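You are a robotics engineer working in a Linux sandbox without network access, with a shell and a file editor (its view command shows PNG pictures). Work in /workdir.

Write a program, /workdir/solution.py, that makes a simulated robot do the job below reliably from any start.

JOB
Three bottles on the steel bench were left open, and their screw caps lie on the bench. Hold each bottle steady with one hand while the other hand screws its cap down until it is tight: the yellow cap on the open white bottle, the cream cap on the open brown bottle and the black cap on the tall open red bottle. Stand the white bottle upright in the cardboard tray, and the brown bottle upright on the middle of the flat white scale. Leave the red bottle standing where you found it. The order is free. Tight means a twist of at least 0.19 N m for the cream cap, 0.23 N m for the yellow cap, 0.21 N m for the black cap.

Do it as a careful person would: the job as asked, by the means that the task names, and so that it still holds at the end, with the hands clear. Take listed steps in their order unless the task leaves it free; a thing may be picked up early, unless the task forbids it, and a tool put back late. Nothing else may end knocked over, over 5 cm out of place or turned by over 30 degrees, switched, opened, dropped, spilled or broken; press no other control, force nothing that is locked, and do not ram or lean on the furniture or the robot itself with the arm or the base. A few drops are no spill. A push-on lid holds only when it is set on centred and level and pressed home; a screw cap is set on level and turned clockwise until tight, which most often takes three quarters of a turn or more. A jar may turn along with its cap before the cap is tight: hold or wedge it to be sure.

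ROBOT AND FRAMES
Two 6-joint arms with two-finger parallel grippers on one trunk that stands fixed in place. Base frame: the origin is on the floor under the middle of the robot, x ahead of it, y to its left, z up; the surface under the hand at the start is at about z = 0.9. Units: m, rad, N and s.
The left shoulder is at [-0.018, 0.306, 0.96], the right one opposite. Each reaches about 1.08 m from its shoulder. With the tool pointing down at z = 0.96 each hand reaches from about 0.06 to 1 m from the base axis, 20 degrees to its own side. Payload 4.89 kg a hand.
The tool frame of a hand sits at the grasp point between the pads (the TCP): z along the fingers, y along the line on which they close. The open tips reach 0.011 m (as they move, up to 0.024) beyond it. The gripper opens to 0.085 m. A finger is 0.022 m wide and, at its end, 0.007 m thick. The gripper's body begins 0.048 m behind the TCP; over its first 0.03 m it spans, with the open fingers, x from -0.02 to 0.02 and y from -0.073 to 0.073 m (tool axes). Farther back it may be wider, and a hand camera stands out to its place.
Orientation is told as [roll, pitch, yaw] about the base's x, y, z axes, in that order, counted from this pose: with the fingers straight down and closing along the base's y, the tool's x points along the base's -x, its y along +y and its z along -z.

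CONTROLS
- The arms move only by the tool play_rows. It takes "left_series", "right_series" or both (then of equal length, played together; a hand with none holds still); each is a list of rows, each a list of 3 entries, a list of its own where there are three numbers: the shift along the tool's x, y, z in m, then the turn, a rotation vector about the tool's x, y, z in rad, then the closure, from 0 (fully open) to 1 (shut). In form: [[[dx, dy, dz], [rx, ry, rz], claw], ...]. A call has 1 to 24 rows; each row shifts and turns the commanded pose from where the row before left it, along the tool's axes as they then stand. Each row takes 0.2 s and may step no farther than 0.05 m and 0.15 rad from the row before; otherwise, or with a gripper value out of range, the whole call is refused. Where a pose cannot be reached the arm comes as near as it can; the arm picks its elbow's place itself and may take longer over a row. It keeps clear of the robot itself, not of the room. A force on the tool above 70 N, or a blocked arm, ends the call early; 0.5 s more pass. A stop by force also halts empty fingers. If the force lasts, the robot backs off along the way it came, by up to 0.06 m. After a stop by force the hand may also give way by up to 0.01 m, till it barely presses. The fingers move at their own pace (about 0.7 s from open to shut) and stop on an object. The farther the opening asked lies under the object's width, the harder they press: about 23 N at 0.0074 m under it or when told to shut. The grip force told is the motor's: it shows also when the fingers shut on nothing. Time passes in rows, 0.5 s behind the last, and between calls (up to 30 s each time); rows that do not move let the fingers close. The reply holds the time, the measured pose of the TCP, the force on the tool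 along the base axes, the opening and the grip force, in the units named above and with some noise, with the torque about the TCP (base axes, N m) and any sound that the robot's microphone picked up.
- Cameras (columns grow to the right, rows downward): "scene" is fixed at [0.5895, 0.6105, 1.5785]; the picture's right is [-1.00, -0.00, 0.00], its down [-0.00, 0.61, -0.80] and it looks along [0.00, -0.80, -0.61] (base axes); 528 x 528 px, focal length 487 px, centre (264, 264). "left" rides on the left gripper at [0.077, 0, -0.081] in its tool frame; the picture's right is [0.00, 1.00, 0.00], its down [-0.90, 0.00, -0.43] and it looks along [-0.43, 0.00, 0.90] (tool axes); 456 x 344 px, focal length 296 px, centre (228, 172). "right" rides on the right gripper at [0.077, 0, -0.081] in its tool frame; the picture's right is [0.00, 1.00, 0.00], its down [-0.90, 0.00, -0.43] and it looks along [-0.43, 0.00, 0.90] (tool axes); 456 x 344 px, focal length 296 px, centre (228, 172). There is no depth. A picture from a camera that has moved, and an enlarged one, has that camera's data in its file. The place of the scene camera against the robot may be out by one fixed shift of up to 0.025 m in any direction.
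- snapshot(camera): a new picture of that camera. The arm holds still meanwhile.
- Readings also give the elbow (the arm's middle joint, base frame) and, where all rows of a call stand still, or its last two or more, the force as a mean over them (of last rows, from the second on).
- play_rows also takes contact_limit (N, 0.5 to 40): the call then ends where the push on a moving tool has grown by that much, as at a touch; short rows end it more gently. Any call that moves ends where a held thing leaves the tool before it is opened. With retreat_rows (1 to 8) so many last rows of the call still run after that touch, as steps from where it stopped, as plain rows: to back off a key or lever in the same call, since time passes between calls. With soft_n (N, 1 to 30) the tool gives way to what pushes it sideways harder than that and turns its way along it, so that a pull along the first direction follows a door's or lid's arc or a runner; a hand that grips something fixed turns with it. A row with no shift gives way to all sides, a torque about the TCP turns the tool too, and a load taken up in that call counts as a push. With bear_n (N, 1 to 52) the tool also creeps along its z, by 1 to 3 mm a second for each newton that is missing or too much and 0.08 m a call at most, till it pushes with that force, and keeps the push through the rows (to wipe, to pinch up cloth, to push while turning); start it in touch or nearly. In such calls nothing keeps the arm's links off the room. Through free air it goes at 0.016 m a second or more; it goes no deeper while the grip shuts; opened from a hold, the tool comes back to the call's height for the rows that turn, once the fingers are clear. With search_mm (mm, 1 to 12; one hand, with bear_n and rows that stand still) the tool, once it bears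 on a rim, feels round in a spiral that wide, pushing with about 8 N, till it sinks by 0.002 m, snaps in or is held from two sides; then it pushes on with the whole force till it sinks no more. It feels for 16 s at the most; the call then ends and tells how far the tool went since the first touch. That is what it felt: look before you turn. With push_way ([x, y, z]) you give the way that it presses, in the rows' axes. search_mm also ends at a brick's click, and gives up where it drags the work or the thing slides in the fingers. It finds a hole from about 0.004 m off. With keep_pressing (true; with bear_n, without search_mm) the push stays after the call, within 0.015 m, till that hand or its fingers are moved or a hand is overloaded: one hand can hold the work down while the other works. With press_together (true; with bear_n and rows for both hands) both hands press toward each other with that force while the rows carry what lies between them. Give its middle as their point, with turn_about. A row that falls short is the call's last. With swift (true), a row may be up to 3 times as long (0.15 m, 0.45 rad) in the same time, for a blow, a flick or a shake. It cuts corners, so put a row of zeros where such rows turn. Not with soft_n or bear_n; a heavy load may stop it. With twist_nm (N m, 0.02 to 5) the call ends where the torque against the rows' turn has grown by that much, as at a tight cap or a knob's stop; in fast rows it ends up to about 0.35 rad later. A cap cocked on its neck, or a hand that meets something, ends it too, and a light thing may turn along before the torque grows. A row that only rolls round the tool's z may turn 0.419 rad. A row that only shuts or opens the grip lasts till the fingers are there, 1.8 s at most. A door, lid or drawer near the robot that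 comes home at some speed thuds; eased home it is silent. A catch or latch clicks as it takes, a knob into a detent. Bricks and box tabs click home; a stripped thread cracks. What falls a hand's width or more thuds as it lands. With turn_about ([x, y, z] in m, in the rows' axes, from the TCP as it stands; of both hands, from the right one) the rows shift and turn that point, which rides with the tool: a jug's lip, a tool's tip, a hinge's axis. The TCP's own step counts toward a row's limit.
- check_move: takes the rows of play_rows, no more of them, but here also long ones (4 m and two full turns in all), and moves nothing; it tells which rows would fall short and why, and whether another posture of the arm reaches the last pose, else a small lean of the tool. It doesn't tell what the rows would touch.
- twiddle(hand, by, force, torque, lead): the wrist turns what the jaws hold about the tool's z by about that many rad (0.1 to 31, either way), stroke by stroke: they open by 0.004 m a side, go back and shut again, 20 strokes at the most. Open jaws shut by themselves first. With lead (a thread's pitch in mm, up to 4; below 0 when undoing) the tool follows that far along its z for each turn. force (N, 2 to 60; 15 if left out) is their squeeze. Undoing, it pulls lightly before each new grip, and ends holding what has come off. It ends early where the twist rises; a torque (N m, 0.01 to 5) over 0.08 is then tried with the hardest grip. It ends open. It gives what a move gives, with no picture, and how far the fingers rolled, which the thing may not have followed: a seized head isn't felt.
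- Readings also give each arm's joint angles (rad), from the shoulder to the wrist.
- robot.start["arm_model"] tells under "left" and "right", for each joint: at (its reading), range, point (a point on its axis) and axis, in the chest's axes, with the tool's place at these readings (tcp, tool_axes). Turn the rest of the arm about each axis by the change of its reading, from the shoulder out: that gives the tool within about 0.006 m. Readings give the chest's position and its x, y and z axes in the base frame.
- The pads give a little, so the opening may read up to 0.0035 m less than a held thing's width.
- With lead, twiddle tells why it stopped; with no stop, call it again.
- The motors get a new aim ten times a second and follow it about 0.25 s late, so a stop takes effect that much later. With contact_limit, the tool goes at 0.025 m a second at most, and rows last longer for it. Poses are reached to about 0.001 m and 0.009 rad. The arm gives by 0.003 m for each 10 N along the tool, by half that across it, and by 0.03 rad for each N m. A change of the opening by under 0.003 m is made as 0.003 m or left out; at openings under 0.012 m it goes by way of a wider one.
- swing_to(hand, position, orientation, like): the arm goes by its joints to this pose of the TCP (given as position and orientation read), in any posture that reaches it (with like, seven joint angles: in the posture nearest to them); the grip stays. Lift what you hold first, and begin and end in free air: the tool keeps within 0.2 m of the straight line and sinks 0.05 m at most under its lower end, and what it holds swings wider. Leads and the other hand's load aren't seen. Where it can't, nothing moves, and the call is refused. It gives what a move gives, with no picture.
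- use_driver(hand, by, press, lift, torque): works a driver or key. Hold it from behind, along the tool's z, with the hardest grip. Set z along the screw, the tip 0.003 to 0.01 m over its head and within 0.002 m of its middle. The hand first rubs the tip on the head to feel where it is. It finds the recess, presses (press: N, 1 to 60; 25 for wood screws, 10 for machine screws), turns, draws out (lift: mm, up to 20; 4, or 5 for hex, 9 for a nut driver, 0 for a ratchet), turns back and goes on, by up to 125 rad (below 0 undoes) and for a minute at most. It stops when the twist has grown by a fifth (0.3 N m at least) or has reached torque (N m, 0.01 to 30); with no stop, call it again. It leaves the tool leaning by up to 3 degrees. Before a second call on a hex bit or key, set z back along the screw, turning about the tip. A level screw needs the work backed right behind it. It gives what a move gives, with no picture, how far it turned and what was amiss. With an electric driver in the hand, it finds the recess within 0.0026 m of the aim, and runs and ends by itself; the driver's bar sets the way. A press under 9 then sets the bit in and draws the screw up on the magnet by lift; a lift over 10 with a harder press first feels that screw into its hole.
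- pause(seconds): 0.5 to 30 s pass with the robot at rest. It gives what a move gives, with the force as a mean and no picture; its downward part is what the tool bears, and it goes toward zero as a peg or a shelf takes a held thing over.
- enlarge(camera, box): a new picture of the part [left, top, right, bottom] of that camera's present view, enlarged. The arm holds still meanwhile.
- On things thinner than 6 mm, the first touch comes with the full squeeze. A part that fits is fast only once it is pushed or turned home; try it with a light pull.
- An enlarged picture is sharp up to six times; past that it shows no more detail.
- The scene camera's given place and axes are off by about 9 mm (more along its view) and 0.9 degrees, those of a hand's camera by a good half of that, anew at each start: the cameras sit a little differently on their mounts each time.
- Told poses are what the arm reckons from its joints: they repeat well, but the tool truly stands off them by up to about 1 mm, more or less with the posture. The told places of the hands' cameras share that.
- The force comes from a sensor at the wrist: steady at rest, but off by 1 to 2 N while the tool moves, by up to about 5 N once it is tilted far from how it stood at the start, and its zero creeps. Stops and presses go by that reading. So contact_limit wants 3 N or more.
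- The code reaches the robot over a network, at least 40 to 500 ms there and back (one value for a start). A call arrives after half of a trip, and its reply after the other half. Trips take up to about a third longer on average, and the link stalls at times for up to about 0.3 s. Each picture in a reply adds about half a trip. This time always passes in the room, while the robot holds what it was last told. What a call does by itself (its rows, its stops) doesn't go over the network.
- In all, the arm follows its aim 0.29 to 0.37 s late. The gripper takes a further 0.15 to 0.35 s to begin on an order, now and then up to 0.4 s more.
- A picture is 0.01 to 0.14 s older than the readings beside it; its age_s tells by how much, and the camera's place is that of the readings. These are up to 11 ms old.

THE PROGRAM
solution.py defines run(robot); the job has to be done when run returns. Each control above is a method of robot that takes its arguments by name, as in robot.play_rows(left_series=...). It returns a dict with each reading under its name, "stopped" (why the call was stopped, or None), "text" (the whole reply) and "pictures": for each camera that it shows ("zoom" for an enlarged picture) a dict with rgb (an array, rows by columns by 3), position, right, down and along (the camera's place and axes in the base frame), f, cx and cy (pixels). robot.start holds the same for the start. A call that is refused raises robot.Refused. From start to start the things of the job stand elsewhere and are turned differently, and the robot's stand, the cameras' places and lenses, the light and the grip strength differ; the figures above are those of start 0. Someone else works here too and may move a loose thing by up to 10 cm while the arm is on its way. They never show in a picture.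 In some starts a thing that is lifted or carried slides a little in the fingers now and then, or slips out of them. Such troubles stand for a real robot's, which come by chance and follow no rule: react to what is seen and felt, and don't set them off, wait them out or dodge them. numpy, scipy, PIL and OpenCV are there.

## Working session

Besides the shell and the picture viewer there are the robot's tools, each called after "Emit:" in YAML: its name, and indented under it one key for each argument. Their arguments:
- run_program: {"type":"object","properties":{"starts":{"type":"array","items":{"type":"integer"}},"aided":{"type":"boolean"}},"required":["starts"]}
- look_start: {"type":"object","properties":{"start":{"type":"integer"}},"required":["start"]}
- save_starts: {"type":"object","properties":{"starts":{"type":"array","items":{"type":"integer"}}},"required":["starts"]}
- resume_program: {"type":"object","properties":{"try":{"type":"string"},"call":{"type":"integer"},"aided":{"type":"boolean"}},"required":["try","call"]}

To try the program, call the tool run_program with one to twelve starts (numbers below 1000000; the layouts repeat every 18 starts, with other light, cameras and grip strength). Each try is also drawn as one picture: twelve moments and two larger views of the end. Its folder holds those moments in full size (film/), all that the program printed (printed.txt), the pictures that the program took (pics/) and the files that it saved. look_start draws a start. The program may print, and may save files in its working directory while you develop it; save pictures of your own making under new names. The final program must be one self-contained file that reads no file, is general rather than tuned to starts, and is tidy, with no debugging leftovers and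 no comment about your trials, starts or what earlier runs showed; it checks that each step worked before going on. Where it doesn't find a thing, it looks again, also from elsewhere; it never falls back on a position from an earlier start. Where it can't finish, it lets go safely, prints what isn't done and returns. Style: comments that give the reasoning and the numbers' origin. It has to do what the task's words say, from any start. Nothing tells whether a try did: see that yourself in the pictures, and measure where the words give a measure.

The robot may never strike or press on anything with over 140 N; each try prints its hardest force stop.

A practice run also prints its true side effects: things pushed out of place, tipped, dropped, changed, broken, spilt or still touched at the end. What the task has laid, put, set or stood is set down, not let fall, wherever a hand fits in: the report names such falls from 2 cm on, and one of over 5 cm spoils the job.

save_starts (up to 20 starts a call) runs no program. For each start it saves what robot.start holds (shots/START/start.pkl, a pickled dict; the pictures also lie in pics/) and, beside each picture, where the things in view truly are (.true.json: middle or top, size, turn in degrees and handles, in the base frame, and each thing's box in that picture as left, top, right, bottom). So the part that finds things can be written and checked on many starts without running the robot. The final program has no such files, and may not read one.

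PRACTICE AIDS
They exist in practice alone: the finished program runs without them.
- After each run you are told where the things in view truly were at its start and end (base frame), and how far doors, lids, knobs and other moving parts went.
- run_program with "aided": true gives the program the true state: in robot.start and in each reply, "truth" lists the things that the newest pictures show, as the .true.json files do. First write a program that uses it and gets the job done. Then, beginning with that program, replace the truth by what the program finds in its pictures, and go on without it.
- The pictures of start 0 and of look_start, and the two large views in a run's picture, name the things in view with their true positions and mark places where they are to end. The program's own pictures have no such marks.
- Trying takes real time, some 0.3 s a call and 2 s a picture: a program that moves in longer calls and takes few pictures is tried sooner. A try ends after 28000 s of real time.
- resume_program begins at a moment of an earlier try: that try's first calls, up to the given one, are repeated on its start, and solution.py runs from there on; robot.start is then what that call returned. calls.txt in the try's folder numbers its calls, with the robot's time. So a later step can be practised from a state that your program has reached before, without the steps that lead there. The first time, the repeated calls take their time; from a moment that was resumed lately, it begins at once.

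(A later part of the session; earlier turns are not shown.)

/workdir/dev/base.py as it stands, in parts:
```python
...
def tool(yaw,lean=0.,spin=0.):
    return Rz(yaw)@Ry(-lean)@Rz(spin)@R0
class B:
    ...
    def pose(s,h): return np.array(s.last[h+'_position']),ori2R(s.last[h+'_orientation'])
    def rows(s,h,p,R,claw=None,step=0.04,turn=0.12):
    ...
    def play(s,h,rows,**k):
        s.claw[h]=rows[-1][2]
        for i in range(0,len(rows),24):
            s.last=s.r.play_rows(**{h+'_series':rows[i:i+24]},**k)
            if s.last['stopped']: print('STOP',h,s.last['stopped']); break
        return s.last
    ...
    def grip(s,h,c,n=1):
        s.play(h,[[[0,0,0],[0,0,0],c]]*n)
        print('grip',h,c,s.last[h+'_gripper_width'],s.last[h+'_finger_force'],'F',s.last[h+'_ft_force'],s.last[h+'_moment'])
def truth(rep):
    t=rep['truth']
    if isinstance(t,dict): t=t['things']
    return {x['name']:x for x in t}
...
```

View /workdir/dev/t.png

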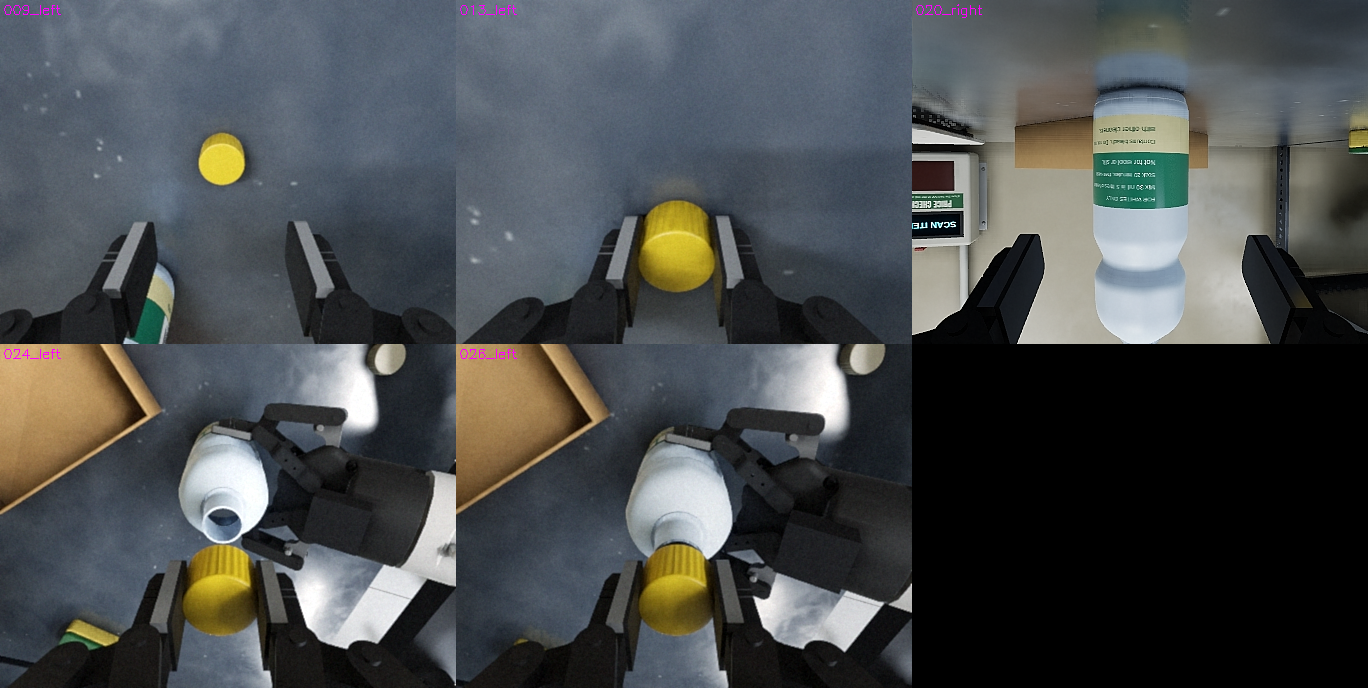

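View /workdir/dev/t2.png

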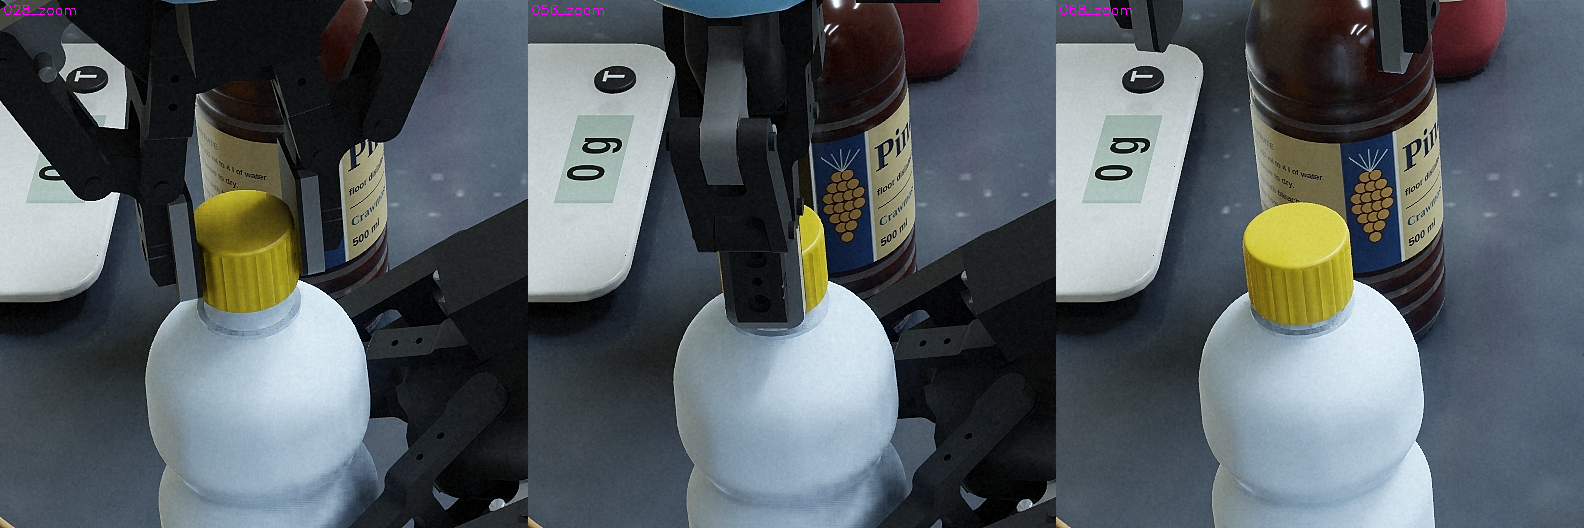

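```bash
cd /workdir; sed -n 18,27p runs/004_start0/calls.txt; cat dev/base.py > solution.py; cat >> solution.py <<'E'
def run(robot):
    b=B(robot); b.claw={'left':1.0,'right':1.0}
    b.last=robot.pause(seconds=0.5)
    R=tool(1.9); c=np.array([0.6752,0.0131])
    def rep(tag,r): print(tag,np.round((np.array(r['left_position'])-[*c,1.111])*1e3,1),r['left_orientation'],r['left_ft_force'],r['left_moment'],r['right_moment'],r['left_gripper_width'],r['time_s'],(r['stopped'] or '')[:150],[k for k in r if not k.startswith(('left','right','chest','text','truth','pict','stopped','time'))])
    for off in ([0.0015,0],[0.003,0],[0,-0.003],[0.0045,0],[0,0.006]):
        p=c+off
        b.play('left',b.rows('left',[*p,1.133],R)); b.play('left',b.rows('left',[*p,1.131],R)); rep('hover',b.last)
        r=b.play('left',b.rows('left',[*p,1.10],R,step=0.002),contact_limit=4); rep(f'touch {off}',r)
        if r['left_position'][2]>1.115:
            r=b.play('left',[[[0,0,0],[0,0,0],1.0]]*3,bear_n=8,search_mm=6); rep('search',r); print(r['text'].split('\n')[-1][:400])
        b.play('left',b.rows('left',b.pose('left')[0]+[0,0,0.025],R,step=0.005)); rep('up',b.last)
        r=robot.enlarge(camera='scene',box=[150,240,250,340]); T=truth(r); print(T.get('yellow cap'),T['fabric whitener bottle']['centre'])
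    b.play('left',b.rows('left',[*c,1.131],R))
    r=b.play('left',b.rows('left',[*c,1.10],R,step=0.002),contact_limit=4); rep('touch',r)
    r=b.play('left',[[[0,0,0],[0,0,0.2],1.0]]*22,bear_n=5,twist_nm=0.15); rep('turn',r)
    b.grip('left',0.45); b.play('left',[[[0,0,0],[0,0,-0.4],0.45]]*12); b.grip('left',1.0); rep('regrip',b.last)
    r=b.play('left',[[[0,0,0],[0,0,0.15],1.0]]*24,bear_n=5,twist_nm=0.08); rep('turn',r)
    for i in range(22):
        r=b.play('left',[[[0,0,0],[0,0,0.05],1.0]]+[[[0,0,0],[0,0,0],1.0]]*2); rep('step',r)
    r=robot.enlarge(camera='scene',box=[150,240,250,340]); T=truth(r); print(T.get('yellow cap'),T['fabric whitener bottle'])
E
```

```text
18 31.6 s play_rows
19 31.9 s snapshot
20 33.4 s play_rows
21 33.6 s snapshot
22 36.6 s play_rows
23 36.9 s enlarge
24 38.4 s play_rows
25 39.7 s play_rows
26 41.1 s play_rows
27 42.5 s play_rows
```

Emit:
resume_program:
  try: "004_start0"
  call: 20
  aided: true

```text
start 0: the program ran to its end; ended at 182 s after 61 calls; force stops 0; side effects: whitener is still touched; whitener/cap is still touched; picture: runs/005_start0/film.png
truly, at the start (base frame, m): fabric whitener bottle middle [0.675, 0.013, 0.998], turned 55.0 degrees; pine disinfectant bottle middle [0.687, -0.186, 0.992], turned -127.0 degrees; red floor cleaner bottle middle [0.693, -0.373, 1.033], turned -14.0 degrees; display tray top [0.896, 0.031, 0.904], turned 139.0 degrees; kitchen scale pan top [0.895, -0.26, 0.918], turned -90.0 degrees; black cap middle [0.53, -0.33, 0.914], turned -90.0 degrees; cream cap middle [0.55, -0.13, 0.909], turned -90.0 degrees; yellow cap middle [0.55, 0.09, 0.911], turned -90.0 degrees
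truly, at the end (base frame, m): fabric whitener bottle middle [0.675, 0.013, 0.999], turned 56.0 degrees; pine disinfectant bottle middle [0.687, -0.186, 0.992], turned -127.0 degrees; red floor cleaner bottle middle [0.693, -0.373, 1.033], turned -14.0 degrees; display tray top [0.896, 0.031, 0.904], turned 139.0 degrees; kitchen scale pan top [0.895, -0.26, 0.918], turned -90.0 degrees; yellow cap middle [0.675, 0.014, 1.09], turned -140.0 degrees; cream cap middle [0.55, -0.13, 0.909], turned -90.0 degrees; cardboard display tray middle [0.896, 0.031, 0.927], turned 139.0 degrees; top bench drawer middle [0.59, 0.157, 0.744], slid to 0.0 (shut 0.0, open 0.4); kitchen scale middle [0.877, -0.26, 0.909], turned -90.0 degrees; kitchen scale tare button middle [0.791, -0.315, 0.919], slid to -0.0 (shut 0.0, open 0.002); black cap middle [0.53, -0.33, 0.914], turned -90.0 degrees; sponge middle [0.775, 0.38, 0.916]
truly, parts that move: top bench drawer slides from 0 (shut) to 400 (open) mm: 0 at the start, 0 to 0 on the way, 0 at the end; middle bench drawer slides from 0 (shut) to 400 (open) mm: 0 at the start, 0 to 0 on the way, 0 at the end; kitchen scale tare button slides from 0 (shut) to 2 (open) mm: -0 at the start, -0 to -0 on the way, -0 at the end
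 [-0.4, -4.4, 5.0] [0.18, 0.14, 0.03] [-0.13, 0.03, 0.29] 0.0295 153.7  []
step [-0.5 -0.5 -5.2] [-0.005, -0.005, -1.552] [0.0, -4.1, 4.8] [0.09, 0.09, 0.02] [-0.12, 0.0, 0.27] 0.0295 155.2  []
step [-0.2 -0.6 -5.3] [-0.005, -0.005, -1.597] [-1.0, -3.8, 4.5] [0.07, 0.16, 0.05] [-0.06, 0.05, 0.3] 0.0295 156.8  []
step [-0.4 -1.  -5.3] [-0.005, 0.0, -1.649] [1.0, -3.7, 3.5] [0.13, 0.26, 0.03] [0.0, 0.02, 0.26] 0.0295 158.3  []
step [ 0.  -0.7 -5.5] [-0.005, -0.002, -1.7] [-1.5, -4.3, 4.5] [0.2, 0.05, 0.03] [-0.05, -0.02, 0.27] 0.0295 159.9  []
step [-0.3 -0.9 -5.6] [-0.003, -0.002, -1.747] [-0.3, -2.5, 3.9] [0.15, 0.01, 0.01] [0.01, -0.07, 0.29] 0.0295 161.4  []
step [-0.3 -0.5 -5.6] [-0.005, 0.0, -1.796] [0.1, -4.0, 4.0] [0.21, 0.12, 0.03] [-0.05, -0.07, 0.29] 0.0295 162.9  []
step [-0.2 -0.8 -5.7] [-0.005, 0.004, -1.848] [-0.5, -2.6, 3.5] [0.2, 0.0, 0.02] [0.04, 0.0, 0.31] 0.0295 164.5  []
step [-0.2 -0.5 -5.8] [-0.002, 0.0, -1.897] [0.5, -3.3, 4.7] [0.32, 0.05, 0.03] [-0.02, -0.03, 0.27] 0.0295 166.0  []
step [-0.2 -0.8 -5.9] [-0.005, 0.0, -1.951] [0.1, -2.5, 4.2] [0.19, 0.11, 0.01] [0.04, -0.02, 0.33] 0.0295 167.5  []
step [-0.2 -0.5 -5.9] [-0.004, -0.001, -1.997] [0.0, -3.4, 4.1] [0.08, 0.03, -0.01] [-0.02, 0.04, 0.32] 0.0295 169.1  []
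step [-0.2 -0.9 -5.9] [-0.005, 0.0, -2.049] [0.3, -2.2, 4.8] [0.18, 0.11, 0.03] [0.1, 0.01, 0.3] 0.0295 170.6  []
step [-0.1 -0.6 -5.9] [-0.002, -0.002, -2.096] [-0.8, -3.4, 4.2] [0.04, -0.13, 0.03] [0.03, 0.0, 0.31] 0.0295 172.1  []
step [-0.2 -0.5 -5.9] [0.0, -0.005, -2.148] [0.2, -3.9, 4.0] [0.07, 0.07, 0.01] [-0.04, -0.08, 0.27] 0.0295 173.7  []
step [-0.1 -0.9 -5.9] [0.002, -0.006, -2.194] [-0.5, -3.0, 3.9] [0.14, 0.01, 0.01] [0.06, -0.05, 0.27] 0.0295 175.2  []
step [-0.2 -0.5 -5.9] [0.002, -0.007, -2.25] [-0.5, -3.3, 3.7] [0.02, 0.04, 0.03] [0.02, -0.1, 0.31] 0.0295 176.7  []
step [-0.2 -0.6 -5.9] [0.002, -0.007, -2.299] [-0.4, -3.7, 3.8] [0.09, -0.04, 0.01] [0.04, -0.03, 0.37] 0.0295 178.2  []
step [-0.2 -0.9 -6. ] [0.002, -0.007, -2.344] [0.4, -2.6, 3.2] [0.1, 0.08, 0.0] [0.1, -0.06, 0.32] 0.0295 179.8  []
step [-0.5 -0.7 -6.1] [-0.002, -0.004, -2.396] [-1.2, -3.0, 2.0] [-0.08, -0.04, 0.03] [0.03, -0.03, 0.33] 0.0295 181.3  []
{'name': 'yellow cap', 'centre': [0.675, 0.013, 1.09], 'size': [0.03, 0.03, 0.022], 'yaw': -140.0, 'tilt': 0, 'foot_top_z': [1.079, 1.101]} {'name': 'fabric whitener bottle', 'centre': [0.675, 0.013, 0.999], 'size': [0.068, 0.068, 0.197], 'yaw': 56.0, 'tilt': 0, 'foot_top_z': [0.9, 1.097]}
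```

```bash
cd /workdir; cut -c1-400 runs/005_start0/printed.txt | sed "s/stopped in row \([0-9]*\) (left hand): /r\1 /; s/'size'.*'yaw'/yaw/; s/the force on the tool changed by as much.*/CONTACT/" | grep -v "^STOP" | head -48
```

```text
hover [ 2.1  0.8 20.5] [-0.003, -0.007, 1.899] [0.2, -0.7, 0.6] [0.1, 0.02, 0.02] [0.08, -0.03, 0.26] 0.03 37.0  []
touch [0.0015, 0] [ 1.9 -0.2 13.7] [-0.003, -0.005, 1.899] [-0.3, -0.1, 1.4] [0.01, -0.05, 0.01] [0.1, -0.08, 0.22] 0.03 39.1 r7 CONTACT
search [ 0.  -1.2  0. ] [-0.002, 0.0, 1.899] [-0.4, -0.4, 1.0] [0.04, -0.07, 0.01] [0.08, 0.07, 0.17] 0.03 46.1 r3 it sank and bears again, or is held from two sides; the commanded pose is now the measured one ['the left tool went since the first touch']
r3 it sank and bears again, or is held from two sides; the commanded pose is now the measured one
up [-0.1 -1.1 24.9] [-0.003, 0.0, 1.899] [-0.5, -0.8, -0.7] [0.11, -0.07, -0.01] [0.08, 0.07, 0.16] 0.03 48.1  []
{'name': 'yellow cap', 'centre': [0.675, 0.013, 1.119], yaw: 18.0, 'tilt': 0, 'foot_top_z': [1.108, 1.13]} [0.675, 0.013, 0.999]
hover [ 3.   0.6 20.2] [0.005, -0.002, 1.899] [-0.3, -0.6, 1.1] [0.08, -0.04, 0.01] [0.06, 0.11, 0.17] 0.03 50.8  []
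touch [0.003, 0] [ 2.6  0.5 13.6] [0.005, -0.002, 1.899] [0.3, -0.6, 1.2] [0.07, 0.03, 0.03] [0.1, 0.07, 0.18] 0.03 52.9 r7 CONTACT
search [-0.2 -0.5 -0.1] [0.0, 0.007, 1.897] [-0.6, -1.2, 1.4] [0.08, -0.08, 0.0] [0.12, 0.03, 0.21] 0.03 60.1 r3 it sank and bears again, or is held from two sides; the commanded pose is now the measured one ['the left tool went since the first touch']
r3 it sank and bears again, or is held from two sides; the commanded pose is now the measured one
up [ 0.  -0.9 25. ] [-0.003, 0.0, 1.899] [0.1, -0.9, -0.5] [0.13, 0.01, 0.0] [0.15, 0.0, 0.28] 0.03 62.0  []
{'name': 'yellow cap', 'centre': [0.675, 0.014, 1.12], yaw: 18.0, 'tilt': 0, 'foot_top_z': [1.108, 1.131]} [0.675, 0.013, 0.999]
hover [-0.1 -2.9 19.8] [-0.004, 0.0, 1.899] [0.1, -0.4, 0.3] [0.05, 0.02, 0.02] [0.13, 0.0, 0.28] 0.03 64.7  []
touch [0, -0.003] [ 0.2 -2.9 13.4] [-0.004, 0.0, 1.899] [-0.1, -1.0, 1.0] [0.14, -0.01, 0.01] [0.16, -0.01, 0.28] 0.03 66.7 r6 CONTACT
search [-1.  -0.6  0.2] [-0.003, 0.007, 1.904] [0.3, -2.0, 2.2] [0.18, -0.09, 0.0] [0.1, 0.08, 0.22] 0.03 74.3 r3 it sank and bears again, or is held from two sides; the commanded pose is now the measured one ['the left tool went since the first touch']
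r3 it sank and bears again, or is held from two sides; the commanded pose is now the measured one
up [-0.6 -1.1 24.7] [-0.002, 0.0, 1.899] [-0.1, -0.7, -0.4] [0.1, -0.01, 0.0] [0.06, 0.1, 0.17] 0.03 76.4  []
{'name': 'yellow cap', 'centre': [0.674, 0.013, 1.119], yaw: 19.0, 'tilt': 0, 'foot_top_z': [1.108, 1.13]} [0.675, 0.013, 0.999]
hover [ 4.3 -0.2 20. ] [-0.002, 0.0, 1.899] [-0.1, -0.9, 0.1] [0.12, -0.01, 0.01] [0.08, 0.08, 0.17] 0.03 79.0  []
touch [0.0045, 0] [ 4.6 -0.4 13.5] [-0.002, 0.002, 1.899] [-0.3, -0.3, 0.7] [0.01, -0.05, 0.02] [0.1, 0.08, 0.16] 0.03 81.2 r7 CONTACT
search [-0.2 -1.   0.3] [-0.002, 0.002, 1.899] [0.4, -1.0, 0.8] [0.06, 0.07, 0.02] [0.17, 0.07, 0.22] 0.03 95.9 r3 it sank and bears again, or is held from two sides; the commanded pose is now the measured one ['the left tool went since the first touch']
r3 it sank and bears again, or is held from two sides; the commanded pose is now the measured one
up [-0.1 -1.1 24.7] [0.0, 0.002, 1.899] [0.0, -1.1, -0.4] [0.16, 0.02, 0.0] [0.09, 0.02, 0.17] 0.03 97.9  []
{'name': 'yellow cap', 'centre': [0.675, 0.013, 1.12], yaw: 19.0, 'tilt': 0, 'foot_top_z': [1.109, 1.131]} [0.675, 0.013, 0.999]
hover [-0.2  5.8 19.8] [0.0, 0.002, 1.899] [-0.3, -1.5, 0.5] [0.23, -0.04, 0.01] [0.09, 0.02, 0.17] 0.03 100.6  []
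touch [0, 0.006] [-0.2  5.8 13.6] [0.0, 0.002, 1.899] [0.4, -0.7, 0.9] [0.07, 0.06, 0.02] [0.07, 0.06, 0.14] 0.03 102.7 r7 CONTACT
search [ 4.  10.2 14. ] [0.005, -0.003, 1.897] [-3.2, 0.1, 9.0] [0.05, 0.12, -0.04] [0.2, -0.15, 0.17] 0.03 120.3  ['the left tool went since the first touch']
chest axes: [[1.0, 0.0, 0.0002], [0.0, 1.0, 0.0], [-0.0002, 0.0, 1.0]]
up [ 5.2 10.3 35. ] [-0.004, -0.002, 1.906] [-0.4, -0.6, 0.3] [0.09, -0.04, -0.01] [-0.01, 0.04, 0.11] 0.03 122.2  []
{'name': 'yellow cap', 'centre': [0.68, 0.024, 1.129], yaw: 19.0, 'tilt': 0, 'foot_top_z': [1.118, 1.14]} [0.675, 0.013, 0.999]
touch [-0.5 -0.3 13.5] [-0.002, -0.002, 1.897] [-0.7, -0.3, 2.1] [0.06, -0.06, 0.02] [-0.04, 0.05, 0.08] 0.03 125.8 r6 CONTACT
turn [ 0.  -0.8 -1.4] [0.002, -0.003, -2.504] [0.0, -1.6, 4.3] [0.06, 0.0, 0.05] [0.06, 0.05, 0.22] 0.03 131.3  []
grip left 0.45 0.0472 0.2 F [-0.5, -0.2, 0.2] [0.04, -0.05, 0.02]
grip left 1.0 0.0295 22.6 F [-0.8, -2.7, 0.6] [0.14, 0.05, 0.01]
regrip [-0.2 -0.2 -3.1] [0.003, 0.002, 2.297] [-0.8, -2.7, 0.6] [0.14, 0.05, 0.01] [0.03, 0.03, 0.2] 0.0295 138.5  []
turn [-0.2 -1.1 -5.4] [0.0, -0.007, -1.299] [0.2, -4.3, 4.2] [0.1, 0.18, 0.03] [-0.07, 0.08, 0.25] 0.0295 147.5  []
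step [-0.4 -1.1 -5.3] [-0.005, -0.001, -1.346] [-0.2, -3.5, 4.4] [-0.09, 0.1, 0.01] [-0.08, -0.06, 0.26] 0.0295 149.0  []
step [-0.7 -0.8 -5.3] [-0.002, -0.004, -1.399] [-0.1, -4.2, 4.7] [0.18, 0.14, 0.04] [-0.11, -0.04, 0.23] 0.0295 150.6  []
step [-0.7 -0.7 -5.1] [-0.003, -0.003, -1.447] [0.0, -3.7, 4.9] [-0.01, 0.11, 0.01] [-0.14, -0.04, 0.24] 0.0295 152.1  []
step [-0.5 -0.4 -5.1] [-0.004, -0.005, -1.498] [-0.4, -4.4, 5.0] [0.18, 0.14, 0.03] [-0.13, 0.03, 0.29] 0.0295 153.7  []
step [-0.5 -0.5 -5.2] [-0.005, -0.005, -1.552] [0.0, -4.1, 4.8] [0.09, 0.09, 0.02] [-0.12, 0.0, 0.27] 0.0295 155.2  []
step [-0.2 -0.6 -5.3] [-0.005, -0.005, -1.597] [-1.0, -3.8, 4.5] [0.07, 0.16, 0.05] [-0.06, 0.05, 0.3] 0.0295 156.8  []
step [-0.4 -1.  -5.3] [-0.005, 0.0, -1.649] [1.0, -3.7, 3.5] [0.13, 0.26, 0.03] [0.0, 0.02, 0.26] 0.0295 158.3  []
step [ 0.  -0.7 -5.5] [-0.005, -0.002, -1.7] [-1.5, -4.3, 4.5] [0.2, 0.05, 0.03] [-0.05, -0.02, 0.27] 0.0295 159.9  []
step [-0.3 -0.9 -5.6] [-0.003, -0.002, -1.747] [-0.3, -2.5, 3.9] [0.15, 0.01, 0.01] [0.01, -0.07, 0.29] 0.0295 161.4  []
step [-0.3 -0.5 -5.6] [-0.005, 0.0, -1.796] [0.1, -4.0, 4.0] [0.21, 0.12, 0.03] [-0.05, -0.07, 0.29] 0.0295 162.9  []
step [-0.2 -0.8 -5.7] [-0.005, 0.004, -1.848] [-0.5, -2.6, 3.5] [0.2, 0.0, 0.02] [0.04, 0.0, 0.31] 0.0295 164.5  []
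step [-0.2 -0.5 -5.8] [-0.002, 0.0, -1.897] [0.5, -3.3, 4.7] [0.32, 0.05, 0.03] [-0.02, -0.03, 0.27] 0.0295 166.0  []
```

```bash
cd /workdir; tail -3 runs/005_start0/calls.txt; cat dev/base.py > solution.py; cat >> solution.py <<'E'
def run(robot):
    b=B(robot); b.claw={'left':1.0,'right':1.0}
    b.last=robot.pause(seconds=0.5)
    R=tool(1.9); c=np.array([0.6752,0.0131])
    def rep(tag,r): print(tag,np.round((np.array(r['left_position'])-[*c,1.111])*1e3,1),r['left_orientation'][2],r['left_ft_force'],r['left_moment'],r['right_moment'][2],r['left_gripper_width'],(r['stopped'] or '')[:150],[k for k in r if not k.startswith(('left','right','chest','text','truth','pict','stopped','time'))])
    b.grip('left',0.45); b.play('left',[[[0,0,0],[0,0,-0.4],0.45]]*11); rep('open',b.last); b.grip('left',1.0); rep('regrip',b.last)
    r=b.play('left',[[[0,0,0],[0,0,0.1],1.0]]*24,bear_n=5,twist_nm=0.07); rep('turn',r)
    for i in range(20):
        r=b.play('left',[[[0,0,0],[0,0,0.05],1.0]]+[[[0,0,0],[0,0,0],1.0]]*2); rep('step',r)
        if i%5==4:
            r=robot.enlarge(camera='scene',box=[150,240,250,340]); T=truth(r); print(T['yellow cap']['yaw'],T['yellow cap']['foot_top_z'],T['fabric whitener bottle']['yaw'])
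E
```

```text
79 179.8 s play_rows
80 181.3 s play_rows
81 181.6 s enlarge
```

Emit:
resume_program:
  try: "005_start0"
  call: 80
  aided: true

```text
start 0: the program ran to its end; ended at 224 s after 29 calls; force stops 0; side effects: whitener is still touched; whitener/cap is still touched; picture: runs/006_start0/film.png
truly, at the start (base frame, m): fabric whitener bottle middle [0.675, 0.013, 0.998], turned 55.0 degrees; pine disinfectant bottle middle [0.687, -0.186, 0.992], turned -127.0 degrees; red floor cleaner bottle middle [0.693, -0.373, 1.033], turned -14.0 degrees; display tray top [0.896, 0.031, 0.904], turned 139.0 degrees; kitchen scale pan top [0.895, -0.26, 0.918], turned -90.0 degrees; black cap middle [0.53, -0.33, 0.914], turned -90.0 degrees; cream cap middle [0.55, -0.13, 0.909], turned -90.0 degrees; yellow cap middle [0.55, 0.09, 0.911], turned -90.0 degrees
truly, at the end (base frame, m): fabric whitener bottle middle [0.675, 0.012, 0.999], turned 55.0 degrees; pine disinfectant bottle middle [0.687, -0.186, 0.992], turned -127.0 degrees; red floor cleaner bottle middle [0.693, -0.373, 1.033], turned -14.0 degrees; display tray top [0.896, 0.031, 0.904], turned 139.0 degrees; kitchen scale pan top [0.895, -0.26, 0.918], turned -90.0 degrees; yellow cap middle [0.674, 0.013, 1.09], turned 165.0 degrees; cream cap middle [0.55, -0.13, 0.909], turned -90.0 degrees; cardboard display tray middle [0.896, 0.031, 0.927], turned 139.0 degrees; kitchen scale middle [0.877, -0.26, 0.909], turned -90.0 degrees; kitchen scale tare button middle [0.791, -0.315, 0.919], slid to -0.0 (shut 0.0, open 0.002); black cap middle [0.53, -0.33, 0.914], turned -90.0 degrees; sponge middle [0.775, 0.38, 0.916]
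truly, parts that move: kitchen scale tare button slides from 0 (shut) to 2 (open) mm: -0 at the start, -0 to -0 on the way, -0 at the end
grip left 0.45 0.0468 0.0 F [0.4, -0.2, 0.2] [0.02, 0.07, 0.0]
open [ 0.3 -0.1 -7.4] 2.003 [0.2, -0.8, -0.4] [0.11, 0.03, 0.01] 0.3 0.0468  []
grip left 1.0 0.0295 22.4 F [-0.3, -0.9, 0.1] [0.05, -0.02, 0.03]
regrip [-0.2 -0.3 -7.3] 2.002 [-0.3, -0.9, 0.1] [0.05, -0.02, 0.03] 0.22 0.0295  []
STOP left stopped in row 8 (left hand): the torque grew by the amount asked; the commanded pose is now the measured one
turn [ 0.1 -0.2 -7.7] 1.455 [0.1, 0.1, 0.9] [0.08, 0.0, -0.14] 0.38 0.0295 stopped in row 8 (left hand): the torque grew by the amount asked; the commanded pose is now the measured one []
step [ 0.1 -0.3 -7.6] 1.419 [0.3, -1.3, -0.2] [0.1, 0.06, 0.17] 0.02 0.0295  []
step [ 0.1 -0.3 -7.7] 1.367 [0.4, -1.3, 0.1] [0.24, 0.01, 0.18] 0.01 0.0295  []
step [ 0.1 -0.4 -7.8] 1.319 [-1.0, -0.9, 0.1] [0.07, -0.15, 0.22] -0.04 0.0295  []
step [ 0.2 -0.4 -7.8] 1.267 [0.0, -1.2, 0.3] [0.13, 0.0, 0.3] -0.15 0.0295  []
step [ 0.2 -0.4 -7.9] 1.221 [-0.2, -1.0, -0.2] [0.09, -0.02, 0.33] -0.13 0.0295  []
177.0 [1.079, 1.101] 56.0
step [-0.2 -0.3 -7.8] 1.171 [-0.2, -1.6, -0.2] [0.23, 0.12, 0.39] -0.18 0.0295  []
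step [ 0.   0.  -7.8] 1.126 [0.2, -1.1, -0.5] [0.31, -0.08, 0.4] -0.19 0.0295  []
step [ 0.   0.2 -7.8] 1.075 [0.1, -1.1, 0.3] [0.3, -0.07, 0.41] -0.2 0.0295  []
step [-0.1 -0.1 -7.9] 1.024 [0.6, -0.9, -0.6] [0.34, 0.01, 0.38] -0.21 0.0295  []
step [ 0.   0.1 -7.9] 0.977 [1.1, -1.4, 0.1] [0.22, 0.07, 0.48] -0.33 0.0295  []
166.0 [1.078, 1.101] 55.0
step [ 0.2  0.2 -8. ] 0.923 [0.9, -0.6, 0.2] [0.17, -0.12, 0.39] -0.22 0.03  []
step [ 0.4  0.2 -8. ] 0.869 [0.6, -0.3, 0.2] [0.14, 0.0, 0.34] -0.11 0.03  []
step [ 0.5 -0.3 -8. ] 0.822 [0.1, -0.7, -0.3] [0.02, -0.08, 0.36] -0.15 0.03  []
step [ 0.2 -0.2 -8. ] 0.776 [-0.3, -0.9, 0.3] [0.14, -0.05, 0.42] -0.27 0.03  []
step [ 0.3 -0.2 -8. ] 0.724 [0.3, -1.2, 0.0] [0.13, -0.03, 0.34] -0.2 0.0295  []
166.0 [1.079, 1.101] 55.0
step [ 0.6 -0.2 -8. ] 0.67 [-0.2, -0.8, -0.3] [0.06, -0.12, 0.4] -0.25 0.0295  []
step [ 0.6 -0.2 -8. ] 0.627 [0.4, -1.2, 0.2] [0.1, -0.13, 0.47] -0.31 0.0295  []
step [ 0.3 -0.3 -8. ] 0.58 [0.6, -1.5, 0.2] [0.11, -0.11, 0.54] -0.39 0.0295  []
step [ 0.4 -0.3 -7.9] 0.529 [0.9, -1.0, -0.6] [0.08, -0.03, 0.51] -0.39 0.0295  []
step [ 0.7 -0.4 -8. ] 0.478 [0.7, -1.5, -0.7] [0.08, -0.1, 0.52] -0.36 0.03  []
165.0 [1.079, 1.101] 55.0
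```

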